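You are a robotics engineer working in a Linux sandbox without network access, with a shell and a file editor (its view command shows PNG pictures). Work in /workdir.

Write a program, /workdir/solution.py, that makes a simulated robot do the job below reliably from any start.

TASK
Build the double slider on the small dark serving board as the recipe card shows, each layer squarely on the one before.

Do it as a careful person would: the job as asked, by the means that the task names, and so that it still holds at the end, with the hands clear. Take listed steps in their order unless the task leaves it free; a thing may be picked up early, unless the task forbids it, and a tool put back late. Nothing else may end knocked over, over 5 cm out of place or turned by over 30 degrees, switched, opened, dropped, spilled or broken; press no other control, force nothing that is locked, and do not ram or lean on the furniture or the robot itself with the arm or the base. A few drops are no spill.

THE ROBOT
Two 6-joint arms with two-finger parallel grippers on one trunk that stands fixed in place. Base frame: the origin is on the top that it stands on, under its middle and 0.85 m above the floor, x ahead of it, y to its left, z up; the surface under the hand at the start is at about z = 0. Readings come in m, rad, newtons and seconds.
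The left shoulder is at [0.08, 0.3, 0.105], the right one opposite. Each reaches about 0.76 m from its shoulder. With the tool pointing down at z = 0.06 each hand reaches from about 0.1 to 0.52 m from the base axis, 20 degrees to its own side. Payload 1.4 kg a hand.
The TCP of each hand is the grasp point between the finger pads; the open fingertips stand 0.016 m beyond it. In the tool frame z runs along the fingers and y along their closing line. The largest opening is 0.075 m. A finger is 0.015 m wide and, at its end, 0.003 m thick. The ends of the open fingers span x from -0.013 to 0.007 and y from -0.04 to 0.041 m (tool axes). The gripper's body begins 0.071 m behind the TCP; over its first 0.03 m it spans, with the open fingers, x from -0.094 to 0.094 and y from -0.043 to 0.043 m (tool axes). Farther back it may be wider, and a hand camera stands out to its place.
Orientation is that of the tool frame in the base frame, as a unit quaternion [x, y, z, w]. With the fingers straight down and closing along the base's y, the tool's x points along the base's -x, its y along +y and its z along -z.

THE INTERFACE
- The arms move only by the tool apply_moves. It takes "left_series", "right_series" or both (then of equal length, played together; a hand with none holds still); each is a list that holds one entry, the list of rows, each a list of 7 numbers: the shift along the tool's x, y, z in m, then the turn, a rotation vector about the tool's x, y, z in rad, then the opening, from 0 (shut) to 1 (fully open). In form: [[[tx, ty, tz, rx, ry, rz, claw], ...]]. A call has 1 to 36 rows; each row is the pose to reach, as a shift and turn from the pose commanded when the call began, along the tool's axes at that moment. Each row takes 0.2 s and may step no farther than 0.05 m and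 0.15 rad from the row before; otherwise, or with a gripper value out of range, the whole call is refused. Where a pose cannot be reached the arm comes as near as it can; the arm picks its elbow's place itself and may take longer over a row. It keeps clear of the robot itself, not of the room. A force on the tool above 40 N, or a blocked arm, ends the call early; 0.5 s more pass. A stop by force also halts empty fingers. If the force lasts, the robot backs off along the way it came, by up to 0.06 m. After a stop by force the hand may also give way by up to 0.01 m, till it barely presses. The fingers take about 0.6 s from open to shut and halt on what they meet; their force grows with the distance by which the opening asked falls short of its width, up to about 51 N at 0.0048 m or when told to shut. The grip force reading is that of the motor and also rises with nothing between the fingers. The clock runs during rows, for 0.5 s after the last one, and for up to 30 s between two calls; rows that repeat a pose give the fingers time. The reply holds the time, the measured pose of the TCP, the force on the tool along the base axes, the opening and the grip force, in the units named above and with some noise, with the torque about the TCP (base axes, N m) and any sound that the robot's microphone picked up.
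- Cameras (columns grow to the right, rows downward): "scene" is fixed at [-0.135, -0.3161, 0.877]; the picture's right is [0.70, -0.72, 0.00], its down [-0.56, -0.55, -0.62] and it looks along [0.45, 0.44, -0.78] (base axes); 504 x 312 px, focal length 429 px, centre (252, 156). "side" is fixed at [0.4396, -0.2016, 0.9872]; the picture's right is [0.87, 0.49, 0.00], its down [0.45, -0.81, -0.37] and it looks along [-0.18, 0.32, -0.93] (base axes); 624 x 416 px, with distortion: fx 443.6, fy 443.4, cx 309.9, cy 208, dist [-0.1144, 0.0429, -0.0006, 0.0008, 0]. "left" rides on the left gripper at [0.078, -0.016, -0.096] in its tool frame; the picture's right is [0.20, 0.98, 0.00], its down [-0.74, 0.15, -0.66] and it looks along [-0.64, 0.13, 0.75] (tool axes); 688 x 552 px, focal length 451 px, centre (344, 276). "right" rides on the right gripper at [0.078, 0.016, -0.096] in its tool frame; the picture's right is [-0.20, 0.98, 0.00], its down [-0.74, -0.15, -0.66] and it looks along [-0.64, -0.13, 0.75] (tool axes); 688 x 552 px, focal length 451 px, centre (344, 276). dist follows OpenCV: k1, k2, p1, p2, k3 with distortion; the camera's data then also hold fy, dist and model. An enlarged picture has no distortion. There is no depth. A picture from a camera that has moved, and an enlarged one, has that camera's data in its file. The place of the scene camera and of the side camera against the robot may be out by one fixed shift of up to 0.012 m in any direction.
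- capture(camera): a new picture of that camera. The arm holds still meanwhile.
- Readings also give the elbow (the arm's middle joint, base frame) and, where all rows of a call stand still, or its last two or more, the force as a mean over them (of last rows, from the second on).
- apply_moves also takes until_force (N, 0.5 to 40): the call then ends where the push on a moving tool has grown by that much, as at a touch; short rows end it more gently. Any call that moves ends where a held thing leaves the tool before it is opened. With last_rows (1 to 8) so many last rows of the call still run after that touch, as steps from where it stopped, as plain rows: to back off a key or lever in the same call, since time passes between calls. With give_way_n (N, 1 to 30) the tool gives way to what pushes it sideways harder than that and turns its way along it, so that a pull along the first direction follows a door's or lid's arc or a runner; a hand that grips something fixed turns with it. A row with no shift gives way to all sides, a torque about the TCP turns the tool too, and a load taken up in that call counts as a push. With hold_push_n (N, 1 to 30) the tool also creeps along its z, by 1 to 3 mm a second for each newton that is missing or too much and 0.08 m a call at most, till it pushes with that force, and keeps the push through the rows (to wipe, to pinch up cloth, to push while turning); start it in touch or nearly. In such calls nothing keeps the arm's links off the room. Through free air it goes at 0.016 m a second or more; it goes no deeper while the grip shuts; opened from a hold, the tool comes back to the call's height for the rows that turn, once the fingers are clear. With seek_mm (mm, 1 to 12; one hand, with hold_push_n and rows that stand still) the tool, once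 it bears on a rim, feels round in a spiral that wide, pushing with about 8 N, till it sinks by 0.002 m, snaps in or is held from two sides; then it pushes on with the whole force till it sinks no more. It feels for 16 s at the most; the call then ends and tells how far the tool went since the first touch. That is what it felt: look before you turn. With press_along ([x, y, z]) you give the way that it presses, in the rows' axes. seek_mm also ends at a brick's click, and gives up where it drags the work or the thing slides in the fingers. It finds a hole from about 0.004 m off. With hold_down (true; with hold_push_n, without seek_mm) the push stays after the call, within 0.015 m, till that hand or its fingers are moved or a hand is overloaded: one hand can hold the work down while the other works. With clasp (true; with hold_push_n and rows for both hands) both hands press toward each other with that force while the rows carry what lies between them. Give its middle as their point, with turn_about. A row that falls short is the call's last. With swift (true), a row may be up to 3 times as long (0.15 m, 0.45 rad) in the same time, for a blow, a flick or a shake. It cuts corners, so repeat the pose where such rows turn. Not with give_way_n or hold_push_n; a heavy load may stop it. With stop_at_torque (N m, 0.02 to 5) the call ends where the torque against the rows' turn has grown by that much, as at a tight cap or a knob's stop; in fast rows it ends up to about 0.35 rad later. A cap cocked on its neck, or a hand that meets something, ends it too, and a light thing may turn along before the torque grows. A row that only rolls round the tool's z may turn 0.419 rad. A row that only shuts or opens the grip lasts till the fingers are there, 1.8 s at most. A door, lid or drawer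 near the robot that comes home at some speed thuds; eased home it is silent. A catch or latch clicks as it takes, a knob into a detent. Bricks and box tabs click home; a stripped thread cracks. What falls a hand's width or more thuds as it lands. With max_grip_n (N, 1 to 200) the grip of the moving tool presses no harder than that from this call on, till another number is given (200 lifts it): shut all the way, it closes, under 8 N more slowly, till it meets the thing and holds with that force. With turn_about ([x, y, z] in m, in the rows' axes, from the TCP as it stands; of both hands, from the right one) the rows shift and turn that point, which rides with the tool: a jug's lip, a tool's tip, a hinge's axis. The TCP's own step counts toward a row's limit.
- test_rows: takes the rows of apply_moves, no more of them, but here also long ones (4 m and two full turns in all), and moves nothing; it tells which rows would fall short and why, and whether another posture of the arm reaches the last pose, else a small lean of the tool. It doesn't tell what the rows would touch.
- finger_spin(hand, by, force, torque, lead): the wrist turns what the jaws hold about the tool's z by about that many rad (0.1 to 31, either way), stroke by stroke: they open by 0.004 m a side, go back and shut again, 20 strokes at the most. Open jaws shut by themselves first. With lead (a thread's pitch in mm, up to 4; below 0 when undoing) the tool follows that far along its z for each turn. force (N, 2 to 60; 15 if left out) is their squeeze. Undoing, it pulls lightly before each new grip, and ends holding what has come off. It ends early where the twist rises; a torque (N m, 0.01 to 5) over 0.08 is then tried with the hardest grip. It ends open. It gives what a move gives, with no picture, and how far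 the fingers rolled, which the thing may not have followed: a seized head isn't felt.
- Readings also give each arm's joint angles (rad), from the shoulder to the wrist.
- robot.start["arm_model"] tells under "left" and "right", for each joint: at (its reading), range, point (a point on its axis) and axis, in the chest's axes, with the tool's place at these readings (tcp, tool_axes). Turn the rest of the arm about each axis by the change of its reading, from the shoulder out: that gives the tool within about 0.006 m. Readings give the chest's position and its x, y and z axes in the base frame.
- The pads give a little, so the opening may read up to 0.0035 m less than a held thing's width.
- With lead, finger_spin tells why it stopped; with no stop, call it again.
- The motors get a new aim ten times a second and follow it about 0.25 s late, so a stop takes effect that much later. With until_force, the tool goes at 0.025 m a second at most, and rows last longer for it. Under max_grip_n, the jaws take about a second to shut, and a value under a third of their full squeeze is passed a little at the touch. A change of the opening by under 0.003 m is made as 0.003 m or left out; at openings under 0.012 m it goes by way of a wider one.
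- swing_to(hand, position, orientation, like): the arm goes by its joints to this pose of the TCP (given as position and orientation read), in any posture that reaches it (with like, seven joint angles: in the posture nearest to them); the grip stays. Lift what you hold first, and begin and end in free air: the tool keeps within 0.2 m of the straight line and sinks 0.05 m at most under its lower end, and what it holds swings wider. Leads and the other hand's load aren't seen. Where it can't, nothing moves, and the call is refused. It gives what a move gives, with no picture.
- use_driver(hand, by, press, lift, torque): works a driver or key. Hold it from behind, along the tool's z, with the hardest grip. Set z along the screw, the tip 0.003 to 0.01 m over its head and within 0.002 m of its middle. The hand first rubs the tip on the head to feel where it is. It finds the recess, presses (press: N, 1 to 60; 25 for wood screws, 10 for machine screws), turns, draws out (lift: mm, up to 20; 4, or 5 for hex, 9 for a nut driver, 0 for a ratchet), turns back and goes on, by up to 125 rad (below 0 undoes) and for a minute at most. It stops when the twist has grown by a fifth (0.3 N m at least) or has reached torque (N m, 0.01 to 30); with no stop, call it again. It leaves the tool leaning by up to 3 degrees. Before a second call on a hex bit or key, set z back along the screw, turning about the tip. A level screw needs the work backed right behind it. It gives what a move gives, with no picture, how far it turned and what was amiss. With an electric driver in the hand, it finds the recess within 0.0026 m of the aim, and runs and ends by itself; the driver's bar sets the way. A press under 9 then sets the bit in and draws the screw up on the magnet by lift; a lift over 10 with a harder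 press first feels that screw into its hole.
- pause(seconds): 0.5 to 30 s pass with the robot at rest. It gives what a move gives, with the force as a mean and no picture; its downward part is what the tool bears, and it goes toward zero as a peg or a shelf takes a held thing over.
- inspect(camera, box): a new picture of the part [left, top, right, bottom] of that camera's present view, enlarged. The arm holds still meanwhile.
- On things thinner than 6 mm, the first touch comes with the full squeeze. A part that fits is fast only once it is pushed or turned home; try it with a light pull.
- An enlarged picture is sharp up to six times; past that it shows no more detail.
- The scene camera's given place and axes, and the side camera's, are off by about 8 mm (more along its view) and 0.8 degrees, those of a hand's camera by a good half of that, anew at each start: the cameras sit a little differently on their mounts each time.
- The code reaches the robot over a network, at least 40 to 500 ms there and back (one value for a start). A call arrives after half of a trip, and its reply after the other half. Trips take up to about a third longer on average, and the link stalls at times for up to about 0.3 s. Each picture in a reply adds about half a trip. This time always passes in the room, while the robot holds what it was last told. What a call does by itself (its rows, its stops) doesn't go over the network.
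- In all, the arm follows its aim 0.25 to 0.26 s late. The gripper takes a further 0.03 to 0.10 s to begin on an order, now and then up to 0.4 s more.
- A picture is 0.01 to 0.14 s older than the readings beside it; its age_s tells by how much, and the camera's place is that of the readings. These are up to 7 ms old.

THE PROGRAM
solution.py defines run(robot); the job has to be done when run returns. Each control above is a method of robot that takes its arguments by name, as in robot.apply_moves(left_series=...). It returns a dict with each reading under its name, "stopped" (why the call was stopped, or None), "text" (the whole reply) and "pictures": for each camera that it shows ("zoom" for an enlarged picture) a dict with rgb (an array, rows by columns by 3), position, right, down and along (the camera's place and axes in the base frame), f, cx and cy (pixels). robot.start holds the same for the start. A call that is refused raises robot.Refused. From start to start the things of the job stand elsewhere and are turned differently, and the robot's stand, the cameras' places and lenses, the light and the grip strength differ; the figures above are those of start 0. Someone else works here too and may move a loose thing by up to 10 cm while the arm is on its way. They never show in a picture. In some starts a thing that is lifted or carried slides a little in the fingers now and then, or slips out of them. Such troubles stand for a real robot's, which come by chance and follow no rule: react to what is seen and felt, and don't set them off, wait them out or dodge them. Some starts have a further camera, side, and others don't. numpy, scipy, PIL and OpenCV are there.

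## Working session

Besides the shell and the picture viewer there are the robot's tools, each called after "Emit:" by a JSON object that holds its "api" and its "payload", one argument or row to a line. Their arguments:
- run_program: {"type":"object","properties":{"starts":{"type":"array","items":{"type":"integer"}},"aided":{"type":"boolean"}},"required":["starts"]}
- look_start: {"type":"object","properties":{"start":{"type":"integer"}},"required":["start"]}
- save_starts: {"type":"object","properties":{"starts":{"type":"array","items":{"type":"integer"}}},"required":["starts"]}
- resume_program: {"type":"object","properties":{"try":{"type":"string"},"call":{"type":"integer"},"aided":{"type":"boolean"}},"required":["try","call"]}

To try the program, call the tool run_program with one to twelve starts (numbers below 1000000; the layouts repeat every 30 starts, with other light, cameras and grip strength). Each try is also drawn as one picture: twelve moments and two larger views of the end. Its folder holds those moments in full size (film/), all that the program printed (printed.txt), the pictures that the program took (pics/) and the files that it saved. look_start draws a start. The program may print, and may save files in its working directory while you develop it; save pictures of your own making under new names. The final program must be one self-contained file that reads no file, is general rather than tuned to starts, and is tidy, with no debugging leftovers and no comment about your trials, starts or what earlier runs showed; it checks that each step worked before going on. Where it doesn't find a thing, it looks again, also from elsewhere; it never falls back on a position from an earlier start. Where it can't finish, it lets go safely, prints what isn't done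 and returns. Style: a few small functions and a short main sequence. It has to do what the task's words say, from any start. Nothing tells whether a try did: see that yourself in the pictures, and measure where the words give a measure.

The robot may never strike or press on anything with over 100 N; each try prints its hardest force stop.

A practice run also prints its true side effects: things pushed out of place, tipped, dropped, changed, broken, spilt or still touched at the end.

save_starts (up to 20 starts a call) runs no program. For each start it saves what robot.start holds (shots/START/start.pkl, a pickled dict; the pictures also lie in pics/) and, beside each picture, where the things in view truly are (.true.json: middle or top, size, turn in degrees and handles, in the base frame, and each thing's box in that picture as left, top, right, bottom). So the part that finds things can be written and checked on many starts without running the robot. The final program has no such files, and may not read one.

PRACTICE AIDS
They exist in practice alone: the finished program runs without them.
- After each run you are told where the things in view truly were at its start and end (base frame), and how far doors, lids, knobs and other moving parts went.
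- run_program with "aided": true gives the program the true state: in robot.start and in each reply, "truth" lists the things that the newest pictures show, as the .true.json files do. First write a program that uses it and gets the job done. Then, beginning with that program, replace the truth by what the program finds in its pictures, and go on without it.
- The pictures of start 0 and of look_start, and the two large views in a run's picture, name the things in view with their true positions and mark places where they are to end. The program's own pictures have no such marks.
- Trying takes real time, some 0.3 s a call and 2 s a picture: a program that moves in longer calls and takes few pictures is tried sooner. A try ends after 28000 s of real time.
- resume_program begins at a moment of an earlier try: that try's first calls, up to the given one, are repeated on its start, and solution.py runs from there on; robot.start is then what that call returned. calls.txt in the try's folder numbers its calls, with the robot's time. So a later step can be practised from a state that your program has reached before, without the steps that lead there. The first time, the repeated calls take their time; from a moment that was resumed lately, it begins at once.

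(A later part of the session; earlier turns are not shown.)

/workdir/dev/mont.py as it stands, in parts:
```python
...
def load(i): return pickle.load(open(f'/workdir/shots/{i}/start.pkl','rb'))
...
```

```bash
cd /workdir/dev; cp ../solution.py sol_054.py; cat ../runs/054_start*/printed.txt | head; ls ../runs/054_start20/film | head -20; ls ../runs/054_start20/pics | head -8; python3 - <<'E'
import cv2,numpy as np,glob
ims=[]
for s in range(20,30):
    im=cv2.imread(f'../runs/054_start{s}/film.png'); h,w=im.shape[:2]
    c=im[400:600,960:1280] if False else None
    f=sorted(glob.glob(f'../runs/054_start{s}/film/*.png'))
    im=cv2.imread(f[-1]); im=cv2.resize(im,(480,300),interpolation=cv2.INTER_AREA); im=(255*(im/255)**.75).astype(np.uint8)
    cv2.putText(im,str(s),(5,292),0,.9,(0,255,255),2); ims.append(im)
ims+=[ims[0]*0]*2
cv2.imwrite('m.png',np.vstack([np.hstack(ims[i:i+4]) for i in (0,4,8)]))
E
```

```text
00_0s.png
01_18s.png
02_53s.png
03_73s.png
04_97s.png
05_126s.png
06_161s.png
07_208s.png
08_259s.png
09_308s.png
10_382s.png
11_454s.png
000_left.json
000_left.png
000_right.json
000_right.png
000_scene.json
000_scene.png
000_side.json
000_side.png
```

View /workdir/dev/m.png

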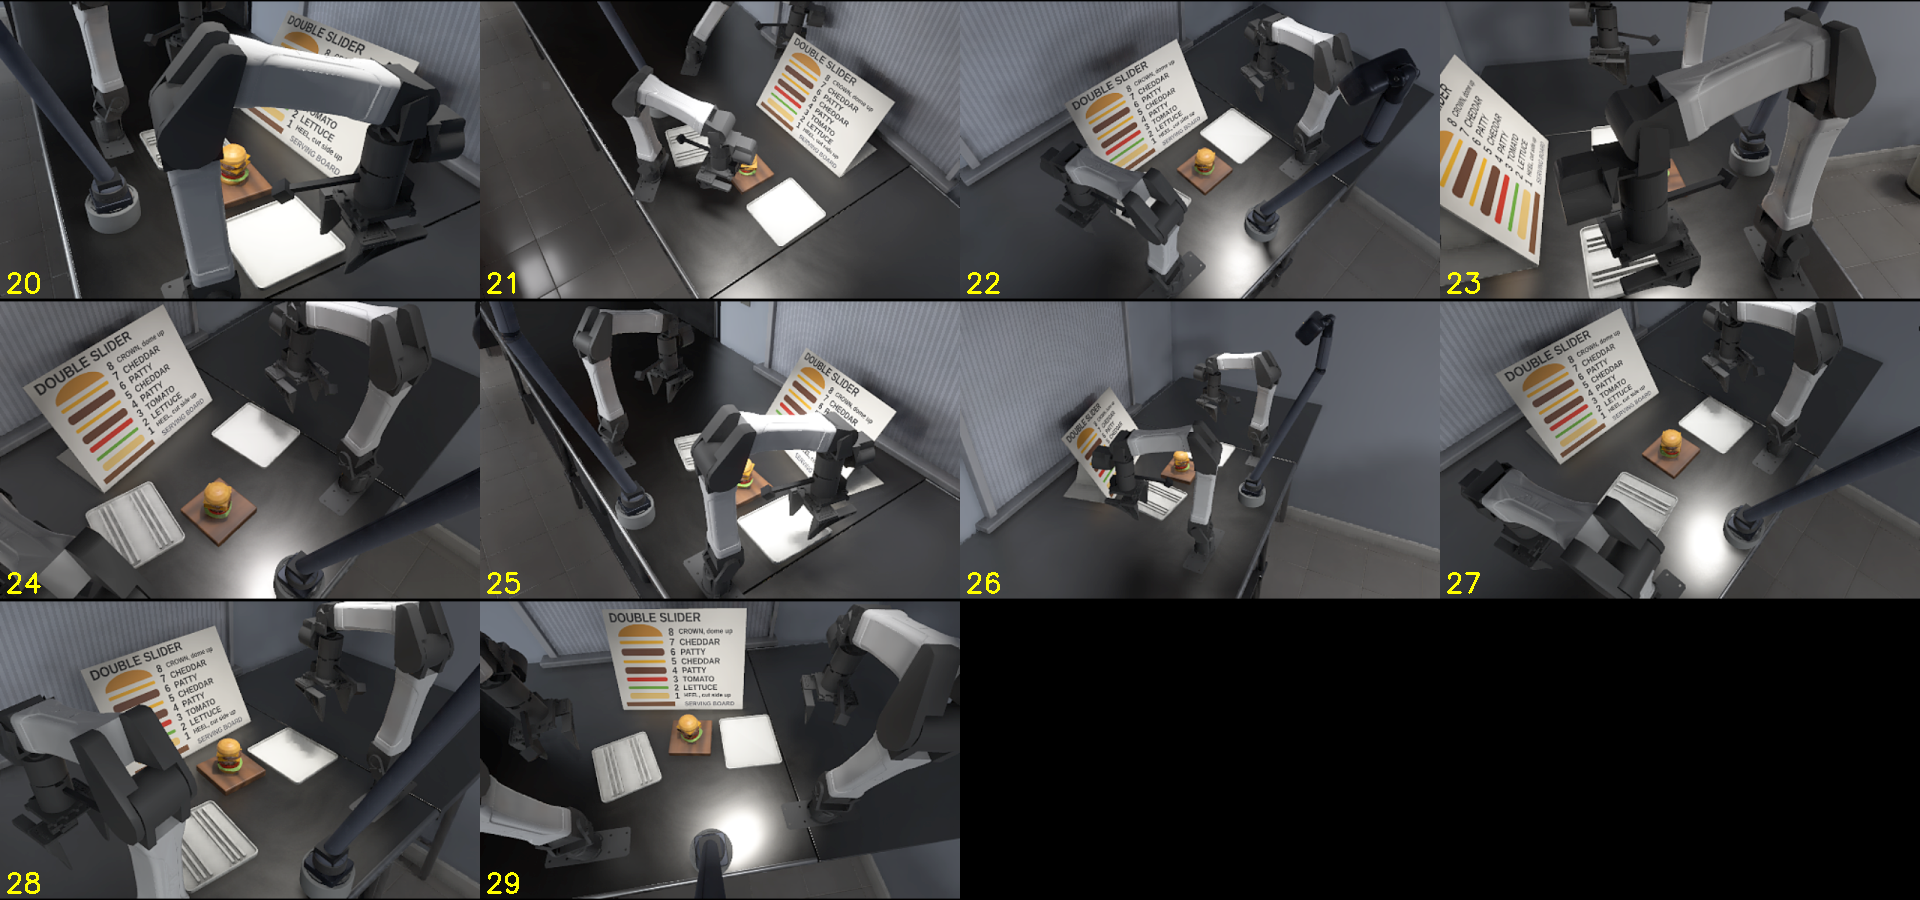

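```bash
cd /workdir/dev; python3 - <<'E'
import cv2,numpy as np,glob,json
from scipy.spatial.transform import Rotation as R
M={"left": ((.0783, -.0164, -.0967), (-.5999, -.4882, 1.3035)),"right": ((.0782, .0162, -.0961), (-.515, -.6331, 1.6895))}
B={20:(.253,-.02),21:(.37,-.224),22:(.253,-.02),23:(.25,.025),24:(.243,-.011),25:(.303,-.07),26:(.309,-.034),27:(.303,-.07),28:(.374,-.078),29:(.347,.022)}
for s in range(20,30):
    seq=[]
    for f in sorted(glob.glob(f'../runs/054_start{s}/pics/*.json')):
        side=f.split('_')[-1][:-5]
        if side not in M or f.split('/')[-1][:3]=='000': continue
        j=json.load(open(f)); A=np.array([j['right'],j['down'],j['along']]).T@R.from_rotvec(M[side][1]).as_matrix().T
        tip=np.array(j['position'])+A@(np.array([0,0,.016])-M[side][0])
        seq.append((side[0],tip,np.linalg.norm(tip[:2]-B[s])))
    out=''
    for side,tip,d in seq:
        c='B' if d<.03 else side if tip[2]<.036 else '.'
        if out[-1:]!=c: out+=c
    print(s,len(seq),'picks',out.count('l')+out.count('r'),out)
ims=[]
def get(s,n,w=480,h=300):
    im=cv2.imread(n); im=cv2.resize(im,(w,h),interpolation=cv2.INTER_AREA); cv2.putText(im,'%d %s'%(s,n.split('/')[-1][:-4]),(5,292),0,.7,(0,255,255),2); return im
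for s in (20,25,26,28):
    f=glob.glob(f'../runs/054_start{s}/pics/000_side.png') or glob.glob(f'../runs/054_start{s}/pics/000_scene.png'); ims.append(get(s,f[0]))
ims+=[get(24,f) for f in sorted(glob.glob('../runs/054_start24/film/*.png'))[:4]]
cv2.imwrite('m.png',np.vstack([np.hstack(ims[:4]),np.hstack(ims[4:])]))
E
```

```text
20 75 picks 8 .r.B.l.B.B.l.B.r.B.l.B.r.B.l.B.r.B.
21 82 picks 9 .r.B.r.r.B.r.B.r.B.r.B.r.B.r.B.r.B.
22 80 picks 8 .r.B.l.B.B.l.B.r.B.l.B.r.B.l.B.r.B.
23 72 picks 8 .r.B.l.B.B.l.B.r.B.l.B.r.B.l.B.r.B.
24 74 picks 8 .r.B.l.B.l.B.r.B.l.B.r.B.l.B.r.B.
25 71 picks 8 .r.B.l.B.l.B.r.B.l.B.r.B.l.B.r.B.
26 77 picks 8 .r.B.l.B.B.l.B.r.B.l.B.r.B.l.B.r.B.
27 75 picks 8 .r.B.l.B.l.B.r.B.l.B.r.B.l.B.r.B.
28 68 picks 8 .r.B.l.B.l.B.r.B.l.B.r.B.l.B.r.B.
29 79 picks 8 .r.B.l.B.B.l.B.r.B.l.B.r.B.l.B.r.B.
```

View /workdir/dev/m.png

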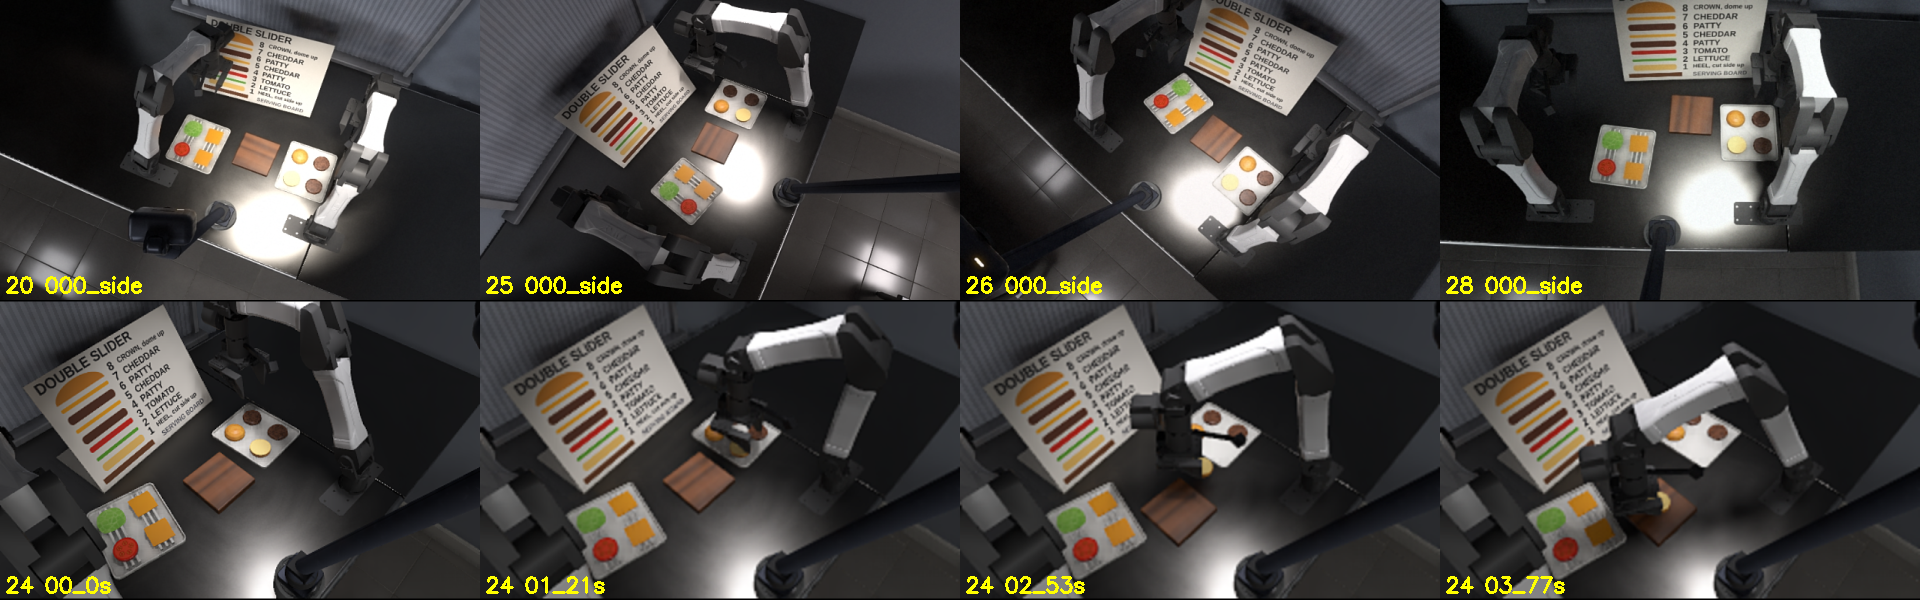

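```bash
cd /workdir/dev; python3 - <<'E'
import cv2,numpy as np,glob
f=[x for x in sorted(glob.glob('../runs/054_start21/pics/*right.png')) if '/000_' not in x][9:27]
ims=[]
for x in f:
    im=(255*(cv2.imread(x)[:400]/255)**.7).astype(np.uint8); cv2.putText(im,x.split('/')[-1][:3],(5,390),0,1.3,(0,255,255),2); ims.append(cv2.resize(im,(300,174),interpolation=cv2.INTER_AREA))
cv2.imwrite('m.png',np.vstack([np.hstack(ims[i:i+6]) for i in (0,6,12)]))
E
cmp sol_054.py ../solution.py && cmp ../runs/054_start20/solution.py ../solution.py && echo same
```

```text
same
```

View /workdir/dev/m.png

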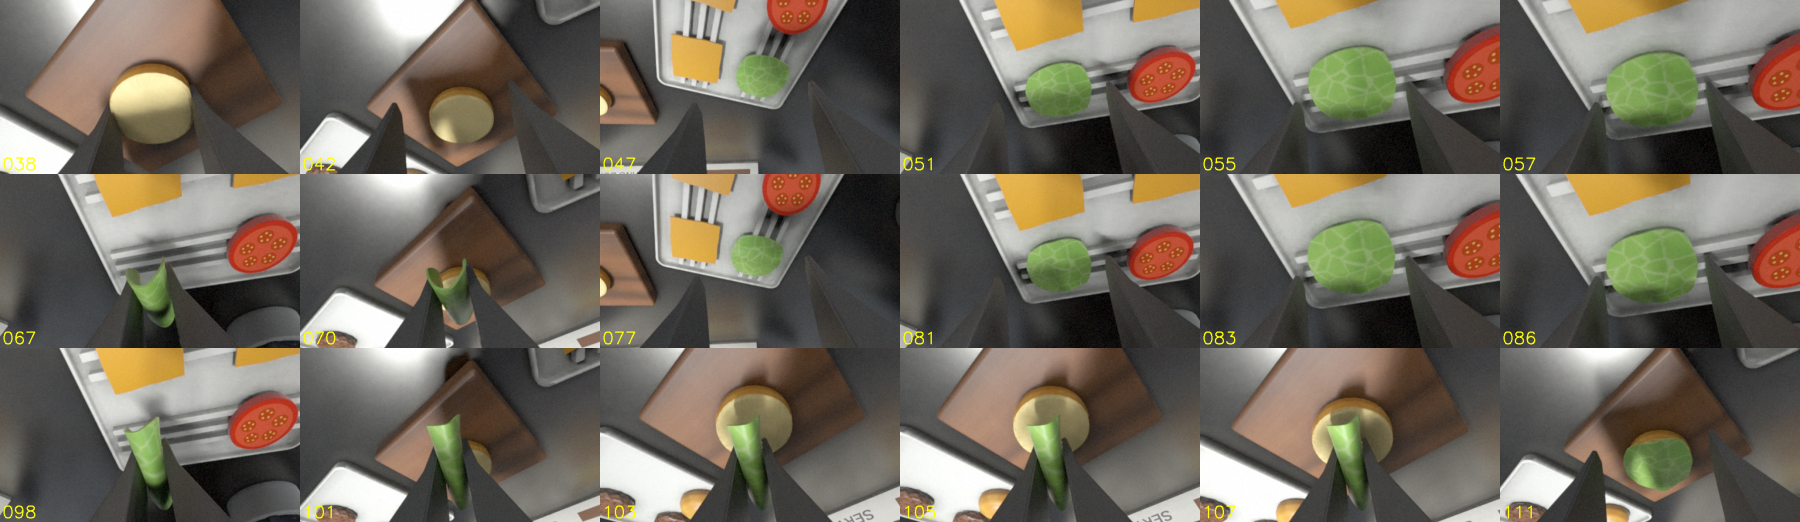

